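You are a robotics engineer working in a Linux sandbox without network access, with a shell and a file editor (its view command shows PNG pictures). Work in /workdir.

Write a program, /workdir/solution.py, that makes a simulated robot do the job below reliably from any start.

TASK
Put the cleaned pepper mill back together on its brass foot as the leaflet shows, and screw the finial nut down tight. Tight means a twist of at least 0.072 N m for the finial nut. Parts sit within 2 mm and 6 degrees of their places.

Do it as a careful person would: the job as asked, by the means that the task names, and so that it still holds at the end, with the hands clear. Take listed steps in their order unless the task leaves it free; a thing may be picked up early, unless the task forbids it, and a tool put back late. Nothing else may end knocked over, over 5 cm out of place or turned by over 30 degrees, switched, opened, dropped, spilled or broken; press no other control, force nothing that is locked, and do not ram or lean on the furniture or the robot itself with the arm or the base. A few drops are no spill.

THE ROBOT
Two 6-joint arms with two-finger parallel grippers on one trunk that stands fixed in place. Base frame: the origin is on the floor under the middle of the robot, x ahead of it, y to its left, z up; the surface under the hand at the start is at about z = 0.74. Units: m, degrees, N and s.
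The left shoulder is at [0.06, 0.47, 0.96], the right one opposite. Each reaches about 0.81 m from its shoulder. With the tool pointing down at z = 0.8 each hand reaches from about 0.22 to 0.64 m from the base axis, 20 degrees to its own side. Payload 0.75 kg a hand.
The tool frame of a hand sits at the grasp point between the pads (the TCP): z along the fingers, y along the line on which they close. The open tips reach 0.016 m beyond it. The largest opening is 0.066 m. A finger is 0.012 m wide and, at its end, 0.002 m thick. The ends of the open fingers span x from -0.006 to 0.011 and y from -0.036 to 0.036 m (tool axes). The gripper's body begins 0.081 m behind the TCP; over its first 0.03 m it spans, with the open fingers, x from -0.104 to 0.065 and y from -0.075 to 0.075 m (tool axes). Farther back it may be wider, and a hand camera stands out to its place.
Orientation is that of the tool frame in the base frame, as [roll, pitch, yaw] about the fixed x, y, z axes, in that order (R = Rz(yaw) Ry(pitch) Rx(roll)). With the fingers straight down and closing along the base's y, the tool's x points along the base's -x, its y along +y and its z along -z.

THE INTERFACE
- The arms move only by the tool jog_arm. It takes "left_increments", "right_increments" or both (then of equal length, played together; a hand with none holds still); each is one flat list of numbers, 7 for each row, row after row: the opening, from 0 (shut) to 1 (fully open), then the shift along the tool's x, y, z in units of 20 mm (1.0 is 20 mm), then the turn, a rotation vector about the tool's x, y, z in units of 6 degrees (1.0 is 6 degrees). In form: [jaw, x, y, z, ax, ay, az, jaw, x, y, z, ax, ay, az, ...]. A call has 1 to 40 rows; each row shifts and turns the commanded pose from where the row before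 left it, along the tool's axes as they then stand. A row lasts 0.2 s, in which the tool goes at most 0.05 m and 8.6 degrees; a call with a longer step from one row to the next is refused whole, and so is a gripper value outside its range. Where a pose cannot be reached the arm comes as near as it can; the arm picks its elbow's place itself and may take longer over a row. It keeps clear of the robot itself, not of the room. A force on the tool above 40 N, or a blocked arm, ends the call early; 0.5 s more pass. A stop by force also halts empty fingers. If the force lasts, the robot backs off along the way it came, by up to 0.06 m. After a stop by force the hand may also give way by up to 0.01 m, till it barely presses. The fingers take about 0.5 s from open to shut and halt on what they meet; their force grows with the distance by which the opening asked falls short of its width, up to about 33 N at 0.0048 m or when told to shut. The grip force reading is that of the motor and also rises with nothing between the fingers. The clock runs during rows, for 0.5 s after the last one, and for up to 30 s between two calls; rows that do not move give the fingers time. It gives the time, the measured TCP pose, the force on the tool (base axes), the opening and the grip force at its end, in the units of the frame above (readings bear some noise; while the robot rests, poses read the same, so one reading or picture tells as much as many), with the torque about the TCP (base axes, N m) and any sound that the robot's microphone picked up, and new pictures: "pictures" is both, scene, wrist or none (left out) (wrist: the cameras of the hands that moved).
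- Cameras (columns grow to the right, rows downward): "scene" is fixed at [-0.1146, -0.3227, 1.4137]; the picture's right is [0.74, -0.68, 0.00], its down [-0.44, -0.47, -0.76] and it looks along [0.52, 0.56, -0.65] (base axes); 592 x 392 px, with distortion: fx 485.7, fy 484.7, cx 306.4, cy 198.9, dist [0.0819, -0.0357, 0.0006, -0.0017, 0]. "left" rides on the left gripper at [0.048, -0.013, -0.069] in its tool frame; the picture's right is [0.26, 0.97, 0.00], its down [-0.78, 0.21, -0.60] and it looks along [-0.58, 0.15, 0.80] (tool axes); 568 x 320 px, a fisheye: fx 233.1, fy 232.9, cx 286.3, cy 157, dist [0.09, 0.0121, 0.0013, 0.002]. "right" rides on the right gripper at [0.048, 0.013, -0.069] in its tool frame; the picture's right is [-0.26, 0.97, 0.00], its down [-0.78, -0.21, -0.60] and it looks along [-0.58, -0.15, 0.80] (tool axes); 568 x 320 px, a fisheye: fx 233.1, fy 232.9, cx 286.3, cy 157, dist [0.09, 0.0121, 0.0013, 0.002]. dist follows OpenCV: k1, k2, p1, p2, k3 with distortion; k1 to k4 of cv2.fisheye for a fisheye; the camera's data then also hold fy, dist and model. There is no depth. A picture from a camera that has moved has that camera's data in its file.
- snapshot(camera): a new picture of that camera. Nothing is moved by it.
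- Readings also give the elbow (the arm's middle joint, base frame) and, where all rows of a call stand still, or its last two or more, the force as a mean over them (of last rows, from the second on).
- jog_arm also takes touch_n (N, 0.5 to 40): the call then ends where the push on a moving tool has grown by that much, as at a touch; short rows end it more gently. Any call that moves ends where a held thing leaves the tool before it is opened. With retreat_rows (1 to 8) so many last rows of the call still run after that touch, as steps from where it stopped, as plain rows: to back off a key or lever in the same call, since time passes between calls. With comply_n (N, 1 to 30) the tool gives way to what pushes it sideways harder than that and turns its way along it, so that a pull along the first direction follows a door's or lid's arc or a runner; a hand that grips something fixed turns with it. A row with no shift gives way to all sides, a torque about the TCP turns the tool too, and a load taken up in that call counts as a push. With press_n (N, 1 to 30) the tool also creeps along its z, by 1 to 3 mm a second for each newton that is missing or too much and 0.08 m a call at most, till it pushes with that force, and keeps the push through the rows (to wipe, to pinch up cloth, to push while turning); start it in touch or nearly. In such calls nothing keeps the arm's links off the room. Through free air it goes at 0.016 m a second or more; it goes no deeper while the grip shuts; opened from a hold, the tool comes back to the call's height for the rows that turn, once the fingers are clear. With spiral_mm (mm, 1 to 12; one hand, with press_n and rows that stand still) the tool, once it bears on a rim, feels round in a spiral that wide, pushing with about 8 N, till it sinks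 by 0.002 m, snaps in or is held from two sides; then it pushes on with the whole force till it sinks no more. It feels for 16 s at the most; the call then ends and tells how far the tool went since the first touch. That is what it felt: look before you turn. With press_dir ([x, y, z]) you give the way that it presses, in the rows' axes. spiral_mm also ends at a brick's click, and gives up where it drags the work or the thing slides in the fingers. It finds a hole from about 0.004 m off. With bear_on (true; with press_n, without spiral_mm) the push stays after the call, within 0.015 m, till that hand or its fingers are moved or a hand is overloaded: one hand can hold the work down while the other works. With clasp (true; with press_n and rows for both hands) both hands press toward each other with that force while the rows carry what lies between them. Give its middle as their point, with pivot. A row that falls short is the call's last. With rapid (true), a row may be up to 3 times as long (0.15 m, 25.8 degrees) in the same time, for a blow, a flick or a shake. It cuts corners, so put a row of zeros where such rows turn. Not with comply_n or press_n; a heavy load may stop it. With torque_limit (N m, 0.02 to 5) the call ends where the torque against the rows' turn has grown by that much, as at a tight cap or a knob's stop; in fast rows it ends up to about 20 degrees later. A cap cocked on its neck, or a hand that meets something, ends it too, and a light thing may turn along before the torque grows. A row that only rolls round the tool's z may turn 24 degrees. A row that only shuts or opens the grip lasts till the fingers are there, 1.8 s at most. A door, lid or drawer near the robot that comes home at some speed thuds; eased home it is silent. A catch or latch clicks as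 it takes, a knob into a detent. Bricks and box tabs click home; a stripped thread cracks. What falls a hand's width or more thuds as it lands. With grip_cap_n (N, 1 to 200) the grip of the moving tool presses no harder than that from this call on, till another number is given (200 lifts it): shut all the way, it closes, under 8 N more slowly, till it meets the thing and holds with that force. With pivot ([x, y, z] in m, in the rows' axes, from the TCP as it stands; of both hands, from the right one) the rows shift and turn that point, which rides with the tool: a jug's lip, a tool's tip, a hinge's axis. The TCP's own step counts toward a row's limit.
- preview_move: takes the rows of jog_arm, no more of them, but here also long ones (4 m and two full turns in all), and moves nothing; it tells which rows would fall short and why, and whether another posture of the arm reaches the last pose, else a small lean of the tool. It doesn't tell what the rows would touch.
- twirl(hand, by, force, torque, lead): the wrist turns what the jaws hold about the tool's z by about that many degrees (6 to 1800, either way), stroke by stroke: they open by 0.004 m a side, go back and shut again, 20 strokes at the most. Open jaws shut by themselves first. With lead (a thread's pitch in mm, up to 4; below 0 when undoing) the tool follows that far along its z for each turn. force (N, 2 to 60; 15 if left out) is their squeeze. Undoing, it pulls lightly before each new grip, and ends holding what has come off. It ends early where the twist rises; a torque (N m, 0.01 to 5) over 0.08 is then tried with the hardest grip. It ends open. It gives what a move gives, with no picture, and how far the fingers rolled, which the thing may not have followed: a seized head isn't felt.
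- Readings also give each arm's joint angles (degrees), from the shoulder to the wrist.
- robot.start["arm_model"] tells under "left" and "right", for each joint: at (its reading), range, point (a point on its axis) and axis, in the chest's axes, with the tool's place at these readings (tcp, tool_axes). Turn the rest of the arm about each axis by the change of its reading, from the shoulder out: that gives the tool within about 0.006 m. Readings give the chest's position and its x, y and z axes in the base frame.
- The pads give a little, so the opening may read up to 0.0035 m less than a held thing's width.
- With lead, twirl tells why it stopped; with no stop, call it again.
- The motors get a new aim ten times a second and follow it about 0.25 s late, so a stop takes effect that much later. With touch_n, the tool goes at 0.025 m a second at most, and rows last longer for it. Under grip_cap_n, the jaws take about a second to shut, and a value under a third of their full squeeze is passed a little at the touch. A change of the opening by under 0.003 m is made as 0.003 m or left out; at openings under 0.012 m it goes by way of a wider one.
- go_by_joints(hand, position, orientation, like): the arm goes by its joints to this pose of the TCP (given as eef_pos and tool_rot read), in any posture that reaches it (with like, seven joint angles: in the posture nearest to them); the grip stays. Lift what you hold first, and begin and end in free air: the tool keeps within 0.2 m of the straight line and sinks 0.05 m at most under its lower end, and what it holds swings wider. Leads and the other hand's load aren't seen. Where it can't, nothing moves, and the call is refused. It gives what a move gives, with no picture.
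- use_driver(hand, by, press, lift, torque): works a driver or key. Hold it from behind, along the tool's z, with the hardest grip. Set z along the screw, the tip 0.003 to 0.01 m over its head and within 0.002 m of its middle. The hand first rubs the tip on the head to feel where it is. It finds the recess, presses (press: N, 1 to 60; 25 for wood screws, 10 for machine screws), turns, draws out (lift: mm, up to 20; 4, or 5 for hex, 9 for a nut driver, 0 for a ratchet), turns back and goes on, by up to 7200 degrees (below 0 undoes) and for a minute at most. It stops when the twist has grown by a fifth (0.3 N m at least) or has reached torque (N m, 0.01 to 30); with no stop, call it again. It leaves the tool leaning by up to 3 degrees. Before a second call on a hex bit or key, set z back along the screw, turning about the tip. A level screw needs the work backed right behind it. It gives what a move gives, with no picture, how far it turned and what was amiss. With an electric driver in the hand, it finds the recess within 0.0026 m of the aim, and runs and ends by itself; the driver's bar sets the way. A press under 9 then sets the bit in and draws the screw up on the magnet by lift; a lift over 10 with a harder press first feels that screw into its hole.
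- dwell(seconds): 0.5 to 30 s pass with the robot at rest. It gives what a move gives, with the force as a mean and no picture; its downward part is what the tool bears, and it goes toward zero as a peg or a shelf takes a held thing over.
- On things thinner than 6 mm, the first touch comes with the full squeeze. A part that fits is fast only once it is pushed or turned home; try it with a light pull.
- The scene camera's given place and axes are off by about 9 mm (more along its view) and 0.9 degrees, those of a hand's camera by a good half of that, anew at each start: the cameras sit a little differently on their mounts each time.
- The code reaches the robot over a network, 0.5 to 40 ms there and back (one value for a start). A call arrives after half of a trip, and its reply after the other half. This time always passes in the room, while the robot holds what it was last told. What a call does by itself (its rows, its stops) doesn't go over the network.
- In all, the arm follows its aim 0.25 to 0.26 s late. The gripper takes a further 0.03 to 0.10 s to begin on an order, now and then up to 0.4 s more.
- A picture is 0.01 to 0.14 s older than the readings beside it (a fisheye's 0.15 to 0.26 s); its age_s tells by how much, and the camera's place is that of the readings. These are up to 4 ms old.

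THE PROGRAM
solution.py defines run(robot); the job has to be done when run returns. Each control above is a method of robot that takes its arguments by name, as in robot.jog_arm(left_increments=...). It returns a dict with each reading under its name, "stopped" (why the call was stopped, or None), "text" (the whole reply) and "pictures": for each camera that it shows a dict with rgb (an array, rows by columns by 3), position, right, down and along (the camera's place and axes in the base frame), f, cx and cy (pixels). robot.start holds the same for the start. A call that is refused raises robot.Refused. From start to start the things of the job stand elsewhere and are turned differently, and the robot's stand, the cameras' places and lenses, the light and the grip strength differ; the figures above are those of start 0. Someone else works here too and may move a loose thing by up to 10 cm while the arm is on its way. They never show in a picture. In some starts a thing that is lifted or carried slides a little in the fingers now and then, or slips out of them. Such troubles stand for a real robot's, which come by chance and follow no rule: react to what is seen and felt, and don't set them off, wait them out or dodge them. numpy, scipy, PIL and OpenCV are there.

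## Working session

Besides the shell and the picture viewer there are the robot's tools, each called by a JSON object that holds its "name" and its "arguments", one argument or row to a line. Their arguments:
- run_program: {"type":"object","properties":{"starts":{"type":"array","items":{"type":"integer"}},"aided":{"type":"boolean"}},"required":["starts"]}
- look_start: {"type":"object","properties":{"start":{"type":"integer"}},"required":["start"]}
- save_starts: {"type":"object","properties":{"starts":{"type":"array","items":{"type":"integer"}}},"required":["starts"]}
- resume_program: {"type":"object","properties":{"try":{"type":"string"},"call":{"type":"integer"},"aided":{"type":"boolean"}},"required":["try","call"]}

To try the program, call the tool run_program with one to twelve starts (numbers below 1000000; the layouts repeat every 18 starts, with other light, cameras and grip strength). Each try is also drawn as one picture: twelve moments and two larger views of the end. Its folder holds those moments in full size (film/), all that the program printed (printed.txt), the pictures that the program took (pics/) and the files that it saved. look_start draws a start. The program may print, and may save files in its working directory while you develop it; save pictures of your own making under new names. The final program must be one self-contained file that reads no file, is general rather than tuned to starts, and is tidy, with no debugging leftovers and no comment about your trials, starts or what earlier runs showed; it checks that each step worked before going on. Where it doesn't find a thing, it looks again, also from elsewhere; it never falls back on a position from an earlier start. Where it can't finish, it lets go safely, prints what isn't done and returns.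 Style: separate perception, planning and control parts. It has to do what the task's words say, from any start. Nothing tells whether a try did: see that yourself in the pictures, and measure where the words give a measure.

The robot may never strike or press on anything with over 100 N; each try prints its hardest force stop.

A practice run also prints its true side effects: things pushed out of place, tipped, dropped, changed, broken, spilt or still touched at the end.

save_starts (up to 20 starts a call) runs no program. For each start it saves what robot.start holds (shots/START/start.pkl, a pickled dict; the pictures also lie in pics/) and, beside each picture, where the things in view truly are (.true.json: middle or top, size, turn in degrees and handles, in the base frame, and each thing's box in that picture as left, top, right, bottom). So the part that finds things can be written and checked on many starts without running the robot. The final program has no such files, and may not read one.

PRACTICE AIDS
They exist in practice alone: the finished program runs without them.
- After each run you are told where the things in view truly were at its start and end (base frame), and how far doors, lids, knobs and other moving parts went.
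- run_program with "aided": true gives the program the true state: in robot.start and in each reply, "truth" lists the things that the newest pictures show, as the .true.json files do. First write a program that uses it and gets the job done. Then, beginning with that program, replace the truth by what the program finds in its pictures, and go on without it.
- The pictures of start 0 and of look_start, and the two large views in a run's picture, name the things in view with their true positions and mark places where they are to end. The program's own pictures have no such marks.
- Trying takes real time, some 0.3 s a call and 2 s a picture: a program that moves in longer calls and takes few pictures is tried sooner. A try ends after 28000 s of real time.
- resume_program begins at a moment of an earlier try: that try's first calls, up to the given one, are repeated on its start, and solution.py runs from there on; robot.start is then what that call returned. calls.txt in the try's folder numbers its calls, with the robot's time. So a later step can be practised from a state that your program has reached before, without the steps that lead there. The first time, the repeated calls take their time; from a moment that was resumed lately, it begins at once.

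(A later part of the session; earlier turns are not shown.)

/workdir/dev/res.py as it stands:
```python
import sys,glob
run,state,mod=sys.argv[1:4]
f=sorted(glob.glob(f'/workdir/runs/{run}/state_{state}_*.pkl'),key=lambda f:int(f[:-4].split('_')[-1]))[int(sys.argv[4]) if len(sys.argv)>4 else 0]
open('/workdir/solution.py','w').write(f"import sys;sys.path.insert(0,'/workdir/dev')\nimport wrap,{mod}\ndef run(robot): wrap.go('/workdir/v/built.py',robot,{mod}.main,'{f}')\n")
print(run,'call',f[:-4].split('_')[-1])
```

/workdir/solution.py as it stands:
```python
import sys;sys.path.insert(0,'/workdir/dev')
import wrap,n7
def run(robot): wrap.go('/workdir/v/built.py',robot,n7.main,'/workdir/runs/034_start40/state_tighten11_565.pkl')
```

{"name": "resume_program", "arguments": {
  "try": "034_start41",
  "call": 489,
  "aided": true
}}

```text
start 41: the program ran to its end; ended at 1009 s after 204 calls; force stops 0; side effects: none; picture: runs/049_start41/film.png
truly, at the start (base frame, m): mill foot middle [0.563, -0.039, 0.807], turned 46.0 degrees; cone burr middle [0.435, 0.026, 0.749], turned 116.0 degrees; ring burr middle [0.48, 0.334, 0.747], turned 68.0 degrees; spring middle [0.492, 0.158, 0.748], turned 176.0 degrees; shaft guide middle [0.448, 0.264, 0.744], turned 70.0 degrees; tall barrel middle [0.561, 0.415, 0.764], turned 175.0 degrees; brass band middle [0.372, -0.08, 0.746], turned 94.0 degrees; short barrel middle [0.417, 0.098, 0.754], turned -79.0 degrees; drive plate middle [0.332, 0.079, 0.746], turned -112.0 degrees; mill head middle [0.513, 0.097, 0.756], turned -11.0 degrees; finial nut middle [0.519, 0.25, 0.75], turned -137.0 degrees; blue napkin middle [0.45, -0.361, 0.759], its own corners [[0.366, -0.363, 0.75], [0.444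, -0.469, 0.742], [0.492, -0.262, 0.76], [0.42, -0.243, 0.743]], 21% lying open; pepper mill leaflet middle [0.731, 0.221, 0.873], turned -91.0 degrees
truly, at the end (base frame, m): mill foot middle [0.33, 0.193, 0.807], turned -112.0 degrees; tall barrel middle [0.33, 0.193, 0.776], turned -27.0 degrees; brass band middle [0.331, 0.193, 0.8], turned 2.0 degrees; short barrel middle [0.331, 0.193, 0.815], turned 146.0 degrees; mill head middle [0.33, 0.193, 0.847], turned -139.0 degrees; finial nut middle [0.33, 0.193, 0.873], turned 143.0 degrees; blue napkin middle [0.45, -0.361, 0.759], its own corners [[0.366, -0.363, 0.75], [0.444, -0.469, 0.742], [0.492, -0.262, 0.76], [0.42, -0.243, 0.743]], 21% lying open
  ! 823 tighten/roll ['stopped in row 25 (left hand): the torque grew by the amount asked; the commanded pose is now the measured one']
  ! 855 tighten/roll ['stopped in row 9 (left hand): the torque grew by the amount asked; the commanded pose is now the measured one']
  ! 893 tighten/roll ['stopped in row 23 (left hand): the torque grew by the amount asked; the commanded pose is now the measured one']
  ! 923 tighten/roll ['stopped in row 11 (left hand): the torque grew by the amount asked; the commanded pose is now the measured one']
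  ! 953 tighten/roll ['stopped in row 4 (left hand): the torque grew by the amount asked; the commanded pose is now the measured one']
  ! 987 tighten/roll ['stopped in row 4 (left hand): the torque grew by the amount asked; the commanded pose is now the measured one']
calls 693
```

```bash
cd /workdir && python dev/res.py 034_start40 tighten11 n7
```

```text
034_start40 call 565
```

{"name": "resume_program", "arguments": {
  "try": "034_start40",
  "call": 565,
  "aided": true
}}

```text
start 40: the program ran to its end; ended at 1145 s after 197 calls; force stops 0; side effects: none; picture: runs/050_start40/film.png
truly, at the start (base frame, m): mill foot middle [0.372, 0.28, 0.807], turned 112.0 degrees; cone burr middle [0.451, 0.042, 0.749], turned -145.0 degrees; ring burr middle [0.526, -0.053, 0.747], turned -147.0 degrees; spring middle [0.293, 0.36, 0.748], turned -134.0 degrees; shaft guide middle [0.31, 0.027, 0.744], turned -146.0 degrees; tall barrel middle [0.409, 0.154, 0.764], turned 142.0 degrees; brass band middle [0.344, -0.124, 0.746], turned -64.0 degrees; short barrel middle [0.448, -0.066, 0.754], turned -113.0 degrees; drive plate middle [0.445, -0.204, 0.746], turned -100.0 degrees; mill head middle [0.508, 0.13, 0.756], turned 167.0 degrees; finial nut middle [0.27, 0.306, 0.75], turned -65.0 degrees; pepper mill leaflet middle [0.683, 0.14, 0.873], turned -90.0 degrees
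truly, at the end (base frame, m): mill foot middle [0.365, 0.279, 0.807], turned 32.0 degrees; tall barrel middle [0.365, 0.278, 0.776], turned 75.0 degrees; brass band middle [0.365, 0.278, 0.8], turned -102.0 degrees; short barrel middle [0.366, 0.278, 0.815], turned -148.0 degrees; mill head middle [0.365, 0.279, 0.847], turned 110.0 degrees; finial nut middle [0.365, 0.279, 0.873], turned -92.0 degrees; blue napkin middle [0.4, -0.411, 0.759], its own corners [[0.316, -0.414, 0.75], [0.394, -0.519, 0.742], [0.442, -0.312, 0.76], [0.369, -0.293, 0.743]], 21% lying open; pepper mill leaflet middle [0.683, 0.14, 0.873], turned -90.0 degrees
  ! 939 tighten/stroke/roll ['stopped in row 20 (left hand): the torque grew by the amount asked; the commanded pose is now the measured one']
  ! 996 tighten/roll ['stopped in row 12 (left hand): the torque grew by the amount asked; the commanded pose is now the measured one']
  ! 1032 tighten/roll ['stopped in row 21 (left hand): the torque grew by the amount asked; the commanded pose is now the measured one']
  ! 1066 tighten/roll ['stopped in row 17 (left hand): the torque grew by the amount asked; the commanded pose is now the measured one']
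  ! 1098 tighten/roll ['stopped in row 12 (left hand): the torque grew by the amount asked; the commanded pose is now the measured one']
  ! 1105 tighten/roll ['stopped in row 12 (left hand): the torque grew by the amount asked; the commanded pose is now the measured one']
  ! 1124 tighten/roll ['stopped in row 3 (left hand): the torque grew by the amount asked; the commanded pose is now the measured one']
calls 762
```

```bash
cd /workdir && tail -n 9 runs/04[789]*/exp.txt runs/050*/exp.txt
```

```text
==> runs/047_start29/exp.txt <==
snug 6.09 True [0.12, 0.15, 0.2, 0.16, 0.09]
start lag -0.20 T -0.04 fz 4 z 869.3 gap 20.6 g30 spin 0.0 [0.291, 0.018] A 0.0
no stop         lag 0.14 T 0.10 fz 19 z 861.9 gap 20.2 g30 spin 1.0 [0.291, 0.018] A 49.0
stop at 13 False lag 1.47 T 0.22 fz 24 z 861.9 gap 20.0 g30 spin 3.0 [0.291, 0.018] A 81.0
stop at 10 False lag 1.45 T 0.34 fz 23 z 861.8 gap 20.2 g31 spin 29.0 [0.292, 0.02] A 92.0
stop at 12 False lag 1.23 T 0.21 fz 24 z 861.8 gap 20.2 g30 spin 56.0 [0.291, 0.019] A 98.0
stop at  6 False lag 1.47 T 0.20 fz 25 z 861.8 gap 20.0 g30 spin 88.0 [0.291, 0.02] A 105.0
stop at 11 False lag 1.37 T 0.34 fz 23 z 861.5 gap 20.0 g30 spin 117.0 [0.292, 0.02] A 112.0

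==> runs/048_start31/exp.txt <==
snug 6.06 True [0.14, 0.08, 0.15, 0.09, 0.14]
start lag 0.15 T -0.04 fz 2 z 868.0 gap 20.9 g24 spin 0.0 [0.239, 0.06] A 0.0
no stop         lag 0.87 T 0.12 fz 21 z 861.4 gap 20.6 g24 spin 2.0 [0.239, 0.061] A 48.0
stop at 20 False lag 1.46 T 0.09 fz 21 z 861.4 gap 20.3 g24 spin 10.0 [0.238, 0.061] A 68.0
stop at 14 False lag 1.26 T 0.18 fz 24 z 861.3 gap 20.3 g24 spin 46.0 [0.236, 0.059] A 79.0
stop at 49 False lag 0.92 T 0.14 fz 21 z 861.2 gap 20.3 g24 spin 77.0 [0.236, 0.06] A 87.0
no stop         lag 0.68 T 0.01 fz 19 z 861.4 gap 19.1 g24 spin 87.0 [0.237, 0.062] A 91.0
no stop         lag 0.98 T 0.13 fz 20 z 861.2 gap 20.0 g24 spin 94.0 [0.235, 0.063] A 95.0

==> runs/049_start41/exp.txt <==
snug 6.24 False [0.2, 0.17, 0.17, 0.09, 0.18, 0.2]
start lag 0.27 T -0.09 fz 5 z 869.2 gap 20.8 g21 spin 0.0 [0.338, 0.193] A 0.0
stop at 34 False lag 1.79 T 0.15 fz 23 z 862.0 gap 20.2 g22 spin 4.0 [0.337, 0.193] A 39.0
stop at 10 False lag 1.35 T 0.14 fz 24 z 862.1 gap 20.4 g21 spin 15.0 [0.337, 0.192] A 64.0
stop at 31 False lag 1.40 T 0.18 fz 24 z 862.1 gap 20.5 g21 spin 30.0 [0.335, 0.192] A 76.0
stop at 12 False lag 1.76 T 0.15 fz 24 z 862.1 gap 20.4 g22 spin 50.0 [0.332, 0.194] A 86.0
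stop at  4 False lag 0.60 T 0.11 fz 22 z 861.7 gap 20.8 g21 spin 73.0 [0.331, 0.193] A 94.0
stop at  3 False lag 1.39 T 0.24 fz 21 z 862.1 gap 20.4 g21 spin 88.0 [0.33, 0.193] A 99.0

==> runs/050_start40/exp.txt <==
snug 5.99 True [0.15, 0.15, 0.14, 0.1, 0.18]
start lag 0.28 T -0.07 fz 5 z 870.0 gap 20.6 g33 spin 0.0 [0.371, 0.282] A 0.0
no stop         lag 0.94 T 0.22 fz 21 z 861.8 gap 19.9 g33 spin 1.0 [0.371, 0.282] A 41.0
stop at 14 False lag 1.72 T 0.31 fz 21 z 862.0 gap 19.9 g33 spin 3.0 [0.37, 0.282] A 73.0
stop at 28 False lag 1.82 T 0.37 fz 22 z 861.7 gap 19.9 g34 spin 11.0 [0.368, 0.281] A 99.0
stop at 21 False lag 1.21 T 0.24 fz 25 z 861.8 gap 19.9 g33 spin 30.0 [0.366, 0.28] A 113.0
stop at 16 True lag 0.00 T -0.32 fz 1 z 861.7 gap 19.9 g33 spin 44.0 [0.364, 0.279] A 119.0
stop at  2 False lag 0.96 T 0.33 fz 20 z 861.7 gap 20.2 g33 spin 78.0 [0.365, 0.279] A 134.0
```

```bash
cd /workdir; ls; wc -l src/*.py; cat src/j_job.py
```

```text
bak
dev
pics
runs
shots
solution.py
src
start0
v
  155 src/a_geometry.py
  156 src/b_parts.py
  191 src/c_pictures.py
  156 src/d_measure.py
   80 src/e_calibration.py
  158 src/f_scene.py
  323 src/g_planning.py
  187 src/h_arm.py
  243 src/i_handling.py
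  258 src/j_job.py
 1907 total
from i_handling import *
# =====================================================================
# Control: the job
# =====================================================================

class Job(Handling):
    TRIES = 8
    HARDEST_GRIP = 60
    STROKE, STROKES = 160, 14       # the wrist rolls so many degrees to each side, so many times at most
    # Shake (mm) and roll (degrees) with which a square hole is searched for the shaft's square.
    TWISTS = [(1.0, 25), (1.0, 50), (1.2, 0), (1.2, -25), (1.2, -50), (1.8, -25), (1.8, 0), (1.8, 25), (1.8, 50)]
    TIP_DRAG = 0.1                  # N m, the most that the fingertips take up as they rub on the head
    SEATED = 3.5 * MM               # a part that is seen to lie higher than this doesn't sit

    def __init__(self, robot):
        super().__init__(robot)
        self.site = None            # where the foot is being carried
        self.threaded = None        # the last part that a hand has felt go over the shaft
        self.turns = 0.0            # of the nut
        self.snug = False           # the nut has met its seat
        self.tight = False

    def run(self):
        try:
            self.insist(self.survey)
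            self.insist(self.place_foot)
            for part in PARTS[1:]:
                self.insist(self.fit, part)
            self.insist(self.tighten)
            self.insist(self.park)
            print("The mill is together and its nut is tight.")
        except Trouble as trouble:
            self.give_up(trouble)

    def insist(self, step, *arguments):
        """Do a step, beginning it anew from free air after each trouble."""
        for attempt in range(self.TRIES):
            try:
                if attempt:
                    self.recover()
                return step(*arguments)
            except Trouble as trouble:
                if attempt == self.TRIES - 1:
                    raise
                print("Trying again, since %s." % trouble)

    def give_up(self, trouble):
        def put_away():
            if self.scene.held:
                self.set_down(self.planner.handover(self.scene.held, self.hold))

        for step in (self.recover, put_away, self.park):
            with contextlib.suppress(Trouble):
                self.insist(step)
        undone = ["fit the " + part.name for part in PARTS[self.scene.built:]] + ["tighten the nut"] * (not self.tight)
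        print("Giving up, since %s. Not done: %s." % (trouble, ", ".join(undone) or "clear the hands away"))

    # ----- building

    def place_foot(self):
        """Have the foot stand where there is room to build and the hands reach it."""
        self.stand_up(FOOT)
        if not self.scene.held:
            move = self.planner.foot_move()
            if not move:
                return
            stance, self.site = move
            self.take(FOOT, stance)
        self.set_down(self.planner.setting(FOOT, self.site, self.hold) or self.hold)
        self.sight(FOOT, self.scene.place(FOOT))

    def fit(self, part):
        """Put the next part on the mill and see that it sits."""
        scene = self.scene
        if scene.held is not FOOT:
            self.find(FOOT)
        if scene.held is FOOT or not scene.held and not (scene.stands(FOOT) and self.planner.builders()):
            self.place_foot()
        if scene.held or self.threaded is not part and self.search(part):
            self.fetch(part)
            self.lower(part, self.align(part))
            scene.held, self.threaded = None, part
            if part is NUT:
                self.turns, self.snug = 0.0, False
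                self.stroke()
            self.let_go(opening(part.width))
            scene.renew(FOOT)
            self.arm.line(at_height(self.arm.pose[0], 0.92), rest=2)
        highest = (NUT_RESTS if part is NUT else part.seat) + self.SEATED
        height = self.inspect(part, highest)
        if height > highest:
            self.take_off(part, height)
            raise Trouble("the %s has stuck %.0f mm above its seat" % (part.name, (height - part.seat) / MM))
        scene.built += 1

    def align(self, part):
        """Bring the held part over the shaft's tip; gives where it now sits in the tool's axes."""
        arm, scene = self.arm, self.scene
        turns = [self.STROKE] if part is NUT else range(-105, 106, 15)
        point, axes = self.planner.threading(arm.hand, part, self.hold.spot, turns)
        self.go(point, axes)
        self.sight(FOOT, scene.place(FOOT))
        shaft = scene.place(FOOT)
        arm.line(shaft + UP * (SHAFT_TOP + 0.018) - axes @ self.hold.spot, axes, rest=2)
        self.check_hold()
        fit = locate_held(arm.picture(), part.shape, arm.place_of(self.hold.spot))
        spot = self.hold.spot = arm.pose[1].T @ (fit.place - arm.pose[0])
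        arm.trim(shaft, spot, 1.5 * MM, 1)
        arm.sink(shaft + UP * (SHAFT_TOP + 7 * MM), spot)
        arm.trim(shaft, spot, 0.6 * MM)
        return spot

    def lower(self, part, spot):
        """Take the held part as far down the shaft as the hand can go."""
        arm, shaft = self.arm, self.scene.place(FOOT)
        rest = NUT_RESTS if part is NUT else part.seat
        lowest, roll = max(rest, LOWEST_ON_SHAFT - TABLE - spot[2]), arm.q[5]

        def height():
            return arm.place_of(spot)[2] - TABLE

        while height() > lowest + 2.5 * MM:
            goal = max(height() - (9 * MM if height() > 0.1 else 14 * MM), lowest - (5 * MM if lowest == rest else 0))
            arm.sink(shaft + UP * goal, spot)
            before = height()
            if before > max(goal + 4.5 * MM, lowest + 2.5 * MM) and not self.work_past(part, spot, roll):
                if before > SHAFT_SQUARE - (14 if part.keyed else 8) * MM:
                    self.scene.doubt(part)
                    raise Trouble("the %s doesn't go over the shaft" % part.name)
                break
        self.check_hold()
        if lowest == rest:
            arm.sink(shaft + UP * (height() - 6 * MM), spot)
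            arm.wiggle(shaft, spot, 1.2 * MM, 3 * DEG * np.sin(np.arange(9) * math.pi / 4))

    def work_past(self, part, spot, roll):
        """Shake the held part, and twist it to each side of a roll of the wrist, till it drops; tells whether it did."""
        arm, shaft = self.arm, self.scene.place(FOOT)
        at_square = part.keyed and -14 * MM < arm.place_of(spot)[2] - TABLE - SHAFT_SQUARE < 6 * MM
        if at_square:
            arm.grip(self.HARDEST_GRIP)
        for radius, twist in self.TWISTS if at_square else [(1.2, 0), (2.0, 0), (2.8, 0)]:
            before = arm.place_of(spot)[2]
            twists = np.linspace(0, roll + twist * DEG - arm.q[5], 14) if at_square else 4 * DEG * np.sin(np.arange(13) * math.pi / 4)
            arm.wiggle(shaft, spot, radius * MM, twists)
            if arm.place_of(spot)[2] < before - 2.5 * MM:
                return True
        return False

    def inspect(self, part, highest):
        """The height at which a part lies on the shaft; looks from further sides while that seems to be over `highest`."""
        scene, arm, heights = self.scene, self.use_builder(), []
        arm.jaw = 1.0
        for point, axes in self.planner.views(arm.hand, scene.place(FOOT), 0.1, 0.17)[:3]:
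            self.go(point, axes)
            fit = locate_on_shaft(self.look(), scene.place(FOOT), part)
            print("# rise", part.name, "%.1f %.2f" % ((fit.place[2] - TABLE - part.seat) / MM, fit.strength))
            if not fit.absent if self.threaded is part else fit.good and fit.place[2] > TABLE + part.seat - 4.5 * MM:
                heights.append(fit.place[2] - TABLE)
            if min(heights, default=math.inf) <= highest:
                break
        if part in scene.marks or not heights:
            self.threaded = None
            raise Trouble("the %s is not to be seen on the shaft" % part.name)
        return min(heights)

    def take_off(self, part, height):
        """Take a part that has stuck at this height off the shaft again."""
        arm, place = self.arm, self.scene.place(FOOT) + UP * height
        spot = np.array([PAD_MIDDLE, 0, FINGER_END + part.grip[2]])
        point, axes = self.planner.threading(arm.hand, part, spot)
        if place[2] + spot[2] < LOWEST_ON_SHAFT:
            return
        arm.jaw = opening(part.width) / FULL_GAP
        self.go(point, axes)
        arm.move([(at_height(place, z) - axes @ spot, axes) for z in (TABLE + SHAFT_TOP + 0.02, place[2] + 0.014)], 0.012, 2)
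        self.close_on(part, place, spot)
        self.threaded = None
        self.lift(part, place, Stance(arm.hand, point, axes, spot, opening(part.width)), SHAFT_TOP + 0.02 - height)

    def use_builder(self):
        hands = self.planner.builders() or [min(HANDS, key=lambda hand: norm(SHOULDER[hand] - self.scene.place(FOOT)))]
        return self.arm if self.arm and self.arm.hand in hands else self.use(hands[0])

    # ----- the nut

    def tighten(self):
        """Turn the nut stroke by stroke till the wrist feels that it is tight."""
        scene = self.scene
        self.find(FOOT)
        arm = self.use_builder()
        spot = np.array([0.7 * MM, 0, FINGER_END + NUT.grip[2]])
        point, axes = self.planner.threading(arm.hand, NUT, spot, [self.STROKE])
        arm.jaw = opening(NUT.width) / FULL_GAP
        self.go(point, axes)
        place = self.sight(FOOT, scene.place(FOOT))
        for _ in range(self.STROKES):
            if self.tight:
                break
            place = at_height(place, TABLE + max(NUT.seat, NUT_RESTS - PITCH * self.turns))
            arm.line(place + UP * 8 * MM - axes @ spot, axes, rest=2)
            fit = locate(arm.picture(), NUT.shape, place, 6 * MM)
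            if fit.absent:
                raise Trouble("the %s is not on the shaft" % NUT.name)
            self.close_on(NUT, fit.place, spot, self.HARDEST_GRIP)
            if self.snug:
                self.tight = self.draw_tight(spot)
            else:
                self.stroke()
            place = arm.place_of(spot)
            scene.renew(FOOT, place)
            self.let_go(opening(NUT.width))
            if not self.tight:
                arm.roll(self.STROKE * DEG)
                arm.sync()
        if not self.tight:
            raise Trouble("the %s doesn't get tight" % NUT.name)
        arm.line(at_height(arm.pose[0], 0.92), rest=2)
        if self.inspect(NUT, NUT.seat + self.SEATED) > NUT.seat + self.SEATED:
            raise Trouble("the %s has bound above its seat" % NUT.name)

    def stroke(self):
        """Run the held nut down through the wrist's range, or till it meets its seat."""
        arm, start = self.arm, self.arm.q[5]
        arm.push(4)
        stopped = arm.roll(max(-self.STROKE * DEG, start - (NUT_TURNS - self.turns) * 2 * math.pi), torque_limit=0.05)
        self.turns += (start - arm.q[5]) / (2 * math.pi)
        self.snug = self.turns > NUT_TURNS - (0.75 if stopped else 0.05)
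        print("# turns %.2f" % self.turns, stopped, arm.place_of([0, 0, FINGER_END]) * 1e3)

    def draw_tight(self, spot):
        """Turn the held nut tight on its seat; tells whether the wrist has felt the twist that is asked for.

        The mill stands free and takes a twist only as far as a push gives it friction on the mat. A hard push would
        slide the fingers down the nut, so for the last turn their tips bear on the head.
        """
        arm = self.arm

        def twist(push, degrees, limit):
            arm.push(push)
            return arm.roll(arm.aim[5] - degrees * DEG, 1.5 * DEG, torque_limit=limit)

        felt = twist(5.5, 20, 1.1 * TIGHT)
        print("# clean", felt, arm.q[5] / DEG, arm.place_of([0, 0, FINGER_END]) * 1e3)
        arm.relax()
        arm.open(NUT.width + 5 * MM)
        arm.sink(at_height(arm.place_of(spot), TABLE + NUT.seat - NUT.grip[2] - 4 * MM), spot)
        arm.push(3)
        arm.grip(self.HARDEST_GRIP)
        felt |= twist(13, 30, TIGHT + self.TIP_DRAG)
        print("# bearing", felt, arm.reply["stopped"] is not None, arm.q[5] / DEG, arm.gap * 1e3)
        twist(13, 15, 3 * TIGHT + self.TIP_DRAG)
        print("# extra", arm.reply["stopped"] is not None, arm.q[5] / DEG, arm.gap * 1e3)
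        return felt


def run(robot):
    Job(robot).run()
```

```bash
cd /workdir; cat dev/n7.py; echo ------; cat dev/n3.py; echo ------; cat dev/res.py; echo -----; cat src/h_arm.py
```

```text
import numpy as np,math,sys
def main(G,job):
    DEG=G['DEG'];Job=G['Job'];import wrap
    globals().update({k:G[k] for k in ('tool_axes','FOOT','NUT','UP','at_height','FINGER_END','Stance')})
    robot=job.arms['left'].robot
    job.snug=False;G['print']=lambda *a:None
    out=open('exp.txt','w');S={'n':0};free=[]
    def state(tag):
        arm=job.arm
        r=robot.snapshot(camera=arm.hand);tr={t['name']:t for t in r['truth']}
        n,ft=tr['finial nut'],tr['mill foot'];rel=n['yaw']-ft['yaw'];S.setdefault('rel',rel);S.setdefault('foot',ft['yaw'])
        print(tag,'lag %.2f'%((arm.q[5]-arm.aim[5])/DEG),'T %.2f'%(arm.reply[arm.hand+'_ft_torque'][2]-np.median(free)),'fz %.0f'%arm.reply[arm.hand+'_ft_force'][2],'z %.1f'%(arm.place_of([0,0,.016])[2]*1e3),'gap %.1f g%.0f'%(arm.gap*1e3,arm.reply[arm.hand+'_grip_force']),'spin',(S['foot']-ft['yaw']+20)%360-20,ft['centre'][:2],'A',(S['rel']-rel+20)%360-20,file=out,flush=True)
    st=Job.stroke
    def stroke(s):
        st(s)
        if not s.arm.reply['stopped']: free.append(s.arm.reply[s.arm.hand+'_ft_torque'][2])
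        if s.snug: print('snug %.2f'%s.turns,bool(s.arm.reply['stopped']),free,file=out)
    def draw(s,spot):
        arm=job.arm
        if not S['n']: state('start')
        arm.relax();arm.open(0.026);arm.sink(at_height(arm.place_of(spot),0.859-.007),spot);arm.push(3);arm.grip(60)
        a0=arm.aim[5];end=a0-50*DEG
        arm.push(14)
        if arm.roll(end,1.5*DEG,torque_limit=0.19):
            at=(a0-arm.q[5])/DEG;arm.push(14);g=arm.roll(end,1.5*DEG,torque_limit=0.4);state('stop at %2.0f %s'%(at,g))
        else: state('no stop        ')
        S['n']+=1
        return S['n']>=6
    Job.stroke=stroke;Job.draw_tight=draw
    job.tighten()
------
import numpy as np,math,sys
def main(G,job):
    Job=G['Job'];robot=job.arms['left'].robot
    def state(tag):
        r=robot.snapshot(camera=job.arm.hand);tr={t['name']:t for t in r['truth']}
        n,ft=tr['finial nut'],tr['mill foot']
        print(tag,'foot',ft['yaw'],ft['tilt'],ft['centre'][:2],'rel',(n['yaw']-ft['yaw']+180)%360-180,flush=True)
    d=Job.draw_tight
    def dt(s,spot):
        state('before g%.0f'%s.arm.reply[s.arm.hand+'_grip_force']);r=d(s,spot);state('after %s'%r);return r
    Job.draw_tight=dt
    P=G['print'];G['print']=lambda *a:P(*[str(x).replace('#','') for x in a]) if 'turns' not in a[0] else None
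    job.insist(job.tighten)
    for i in range(REPEAT):
        job.tight=False;job.insist(job.tighten)
    job.park()
REPEAT=0
------
import sys,glob
run,state,mod=sys.argv[1:4]
f=sorted(glob.glob(f'/workdir/runs/{run}/state_{state}_*.pkl'),key=lambda f:int(f[:-4].split('_')[-1]))[int(sys.argv[4]) if len(sys.argv)>4 else 0]
open('/workdir/solution.py','w').write(f"import sys;sys.path.insert(0,'/workdir/dev')\nimport wrap,{mod}\ndef run(robot): wrap.go('/workdir/v/built.py',robot,{mod}.main,'{f}')\n")
print(run,'call',f[:-4].split('_')[-1])
-----
from g_planning import *
# =====================================================================
# Control: one arm
# =====================================================================

ROLL = np.eye(6)[5]


class Arm:
    """Moves one arm in the calibrated frame, leading its soft joints by their sag and friction."""

    STIFFNESS = 220.0       # of shoulder and elbow, N m per radian

    def __init__(self, robot, hand):
        self.robot, self.hand = robot, hand
        self.read(robot.start)
        camera, (point, axes) = robot.start["pictures"][hand], forward(hand, self.q)
        self.model = ArmModel(hand, axes.T @ (camera["position"] - point),
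                              axes.T @ np.column_stack([camera[name] for name in ("right", "down", "along")]))
        self.jaw = 1.0
        self.aim = self.q + self.lag(self.q)[0]
        self.ways = np.zeros(6)     # the direction in which each joint last moved

    # ----- readings

    def call(self, control, **arguments):
        try:
            return getattr(self.robot, control)(**arguments)
        except self.robot.Refused as refusal:
            raise Trouble("the robot has refused a call: %s" % refusal) from None

    def read(self, reply):
        self.reply = reply
        axes = Rotation.from_euler("xyz", reply[self.hand + "_tool_rot"], degrees=True).as_matrix()
        q = inverse(self.hand, np.array(reply[self.hand + "_eef_pos"]), axes)
        self.q = self.q if q is None else q
        self.gap = reply[self.hand + "_finger_gap"]

    @property
    def pose(self):
        return self.model.tool(self.q)

    def place_of(self, spot, q=None):
        point, axes = self.model.tool(self.q if q is None else q)
        return point + axes @ spot

    def picture(self):
        return Picture(self.call("snapshot", camera=self.hand)["pictures"][self.hand], self.model, self.q, self.gap)

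    # ----- commands

    @staticmethod
    def lag(q):
        """By how much the command leads a resting joint: the middle and half the width of its dead band."""
        forearm = FOREARM * math.sin(q[1] + q[2]) + 0.08 * math.sin(q[1] + q[2] + q[4])
        levers = np.array([0, 1.3 * (rot_y(q[1]) @ UPPER_ARM)[0] + forearm, forearm, 0, 0, 0])
        return -2.1 * DEG * levers, (np.array([0.26, 0.05, 0.13, 0.15, 0.15, 0.3]) + 1.35 * np.abs(levers)) * DEG

    def sync(self):
        """In free air, set the robot's command to the aim kept here, from which it slowly drifts."""
        point, axes = forward(self.hand, self.aim)
        angles = Rotation.from_matrix(axes).as_euler("xyz", degrees=True)
        self.read(self.call("go_by_joints", hand=self.hand, position=point.tolist(), orientation=angles.tolist(),
                            like=[float(angle) for angle in self.reply[self.hand + "_joint angles"]]))

    def rows(self, start, end):
        """Rows of jog_arm that take the command from one set of joint angles to another."""
        (point, axes), (next_point, next_axes) = forward(self.hand, start), forward(self.hand, end)
        shift, turn = axes.T @ (next_point - point) / 0.02, rotation_vector(axes.T @ next_axes) / (6 * DEG)
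        if norm(shift) > 2.4 or norm(turn) > (3.9 if np.array_equal(start[:5], end[:5]) else 1.4):
            return self.rows(start, (start + end) / 2) + self.rows((start + end) / 2, end)
        return [[self.jaw, *shift, *turn]]

    def send(self, aims, rest=1, **options):
        """Run the command through these joint angles and rest for some rows; raises Trouble at a stop."""
        aims = [self.aim, *aims]
        rows = [row for pair in itertools.pairwise(aims) for row in self.rows(*pair)] + [[self.jaw] + [0] * 6] * rest
        self.aim = aims[-1]
        for first in range(0, len(rows), 40):
            flat = [float(value) for row in rows[first:first + 40] for value in row]
            self.read(self.call("jog_arm", **{self.hand + "_increments": flat}, pictures="none", **options))
            if self.reply["stopped"] or "out of reach" in self.reply["text"]:
                self.aim, self.ways = self.q + self.lag(self.q)[0], np.zeros(6)
                raise Trouble("the %s arm stopped: %s" % (self.hand, self.reply["stopped"] or "out of reach"))

    def follow(self, path, rest=1, steady=False):
        """Move the joints along a path; those that it leaves where they are keep their command.

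        steady: a joint that goes on as it last went keeps the lead that it has now, which is finer in free air
        """
        sag, friction = self.lag(self.q)
        surplus = steady * np.clip(self.aim - self.q - sag - self.ways * friction, -0.5 * DEG, 0.5 * DEG)
        aims, aim, last = [], self.aim, self.q
        for q in path:
            sag, friction = self.lag(q)
            moves = np.abs(q - last) > 0.05 * DEG
            ways = np.where(moves, np.sign(q - last), self.ways)
            surplus, self.ways = surplus * (ways == self.ways), ways
            aim, last = np.where(moves, q + sag + ways * friction + surplus, aim), np.where(moves, q, last)
            aims.append(aim)
        self.send(aims, rest)

    def relax(self):
        """Stop pushing."""
        self.ways = np.zeros(6)
        self.send([self.q + self.lag(self.q)[0]])

    def push(self, force):
        """Press straight down on what the tool rests on."""
        sag, friction = self.lag(self.q)
        tool = forward(self.hand, self.q)[0]
        elbow = (rot_y(self.q[1]) @ UPPER_ARM)[0]
        reach = self.model.polar(tool)[1]
        lead = sag + np.array([0, 1, 1, 0, 0, 0]) * friction + np.array([0, reach, reach - elbow, 0, 0, 0]) * force / self.STIFFNESS
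        self.send(np.linspace(self.aim, self.q + lead, 5)[1:])

    def roll(self, angle, step=14 * DEG, **options):
        """Roll the wrist to this angle while the arm keeps its push; tells whether a torque limit has stopped it."""
        turn = angle - self.aim[5]
        self.ways[5] = np.sign(turn)
        try:
            self.send(np.linspace(self.aim, self.aim + turn * ROLL, math.ceil(abs(turn) / step) + 1)[1:], **options)
        except Trouble:
            if "torque" not in str(self.reply["stopped"]):
                raise
            return True
        return False

    def grip(self, force):
        self.jaw = 0.0
        self.send([], rest=4, grip_cap_n=force)

    def open(self, gap):
        self.jaw = min(1.0, gap / FULL_GAP)
        self.send([], rest=2)

    # ----- moves

    def joint_path(self, poses, step):
        """Joint angles along straight lines through the poses, in even steps."""
        poses = [self.pose, *poses]
        turns = [rotation_vector(a.T @ b) for (_, a), (_, b) in itertools.pairwise(poses)]
        lengths = [max(norm(b[0] - a[0]) / step, norm(turn) / (6.5 * DEG), 1e-9) for a, b, turn in zip(poses, poses[1:], turns)]
        ends = np.cumsum(lengths)
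        path = []
        for reached in np.linspace(0, ends[-1], math.ceil(ends[-1]) + 1)[1:]:
            leg = min(np.searchsorted(ends, reached), len(ends) - 1)
            share = 1 - (ends[leg] - reached) / lengths[leg]
            (point, axes), (next_point, _) = poses[leg:leg + 2]
            path.append(self.model.joints(point + (next_point - point) * share, axes @ rotation(turns[leg] * share), -DEG))
        if any(q is None for q in path):
            raise Trouble("a move leaves the %s arm's reach" % self.hand)
        return path

    def move(self, poses, step=0.03, rest=1):
        self.follow(self.joint_path(poses, step), rest)

    def line(self, point, axes=None, step=0.015, rest=1):
        self.move([(point, self.pose[1] if axes is None else axes)], step, rest)

    def steered(self, q, target, spot):
        """Joint angles like q whose wrist brings a spot of the tool over the target and keeps the tool's heading."""
        place, axes = self.place_of(spot, q), self.model.tool(q)[1]
        slopes = []
        for nudge in 1e-4 * np.eye(6)[3:]:
            point, turned = self.model.tool(q + nudge)
            slopes.append([*(point + turned @ spot - place)[:2], rotation_vector(turned @ axes.T)[2]])
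        return q + np.r_[0, 0, 0, np.linalg.solve(np.transpose(slopes) / 1e-4, [*(target - place)[:2], 0])]

    def trim(self, target, spot, tolerance, tries=4):
        """Bring a spot of the tool over the target by the wrist, whose steps are the finest."""
        for _ in range(tries):
            if norm((target - self.place_of(spot))[:2]) < tolerance:
                break
            self.follow([self.steered(self.q, target, spot)], steady=True)

    def sink(self, target, spot, steady=False):
        """Move a spot of the tool down to the target, steering by the wrist; gives the height that it lacks."""
        point, axes = self.pose
        path = self.joint_path([(point + UP * (target - self.place_of(spot))[2], axes)], 4 * MM)
        self.follow([self.steered(q, target, spot) for q in path], steady=steady)
        return (self.place_of(spot) - target)[2]

    def wiggle(self, target, spot, radius, twists):
        """Shake a spot of the tool round the target and roll through the twists, while the arm keeps its push."""
        shakes = [radius * np.array([math.cos(2.4 * i), math.sin(2.4 * i), 0]) for i in range(len(twists) - 1)] + [0]
        self.follow([self.steered(self.q + ROLL * twist, target + shake, spot) for twist, shake in zip(twists, shakes)])
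```

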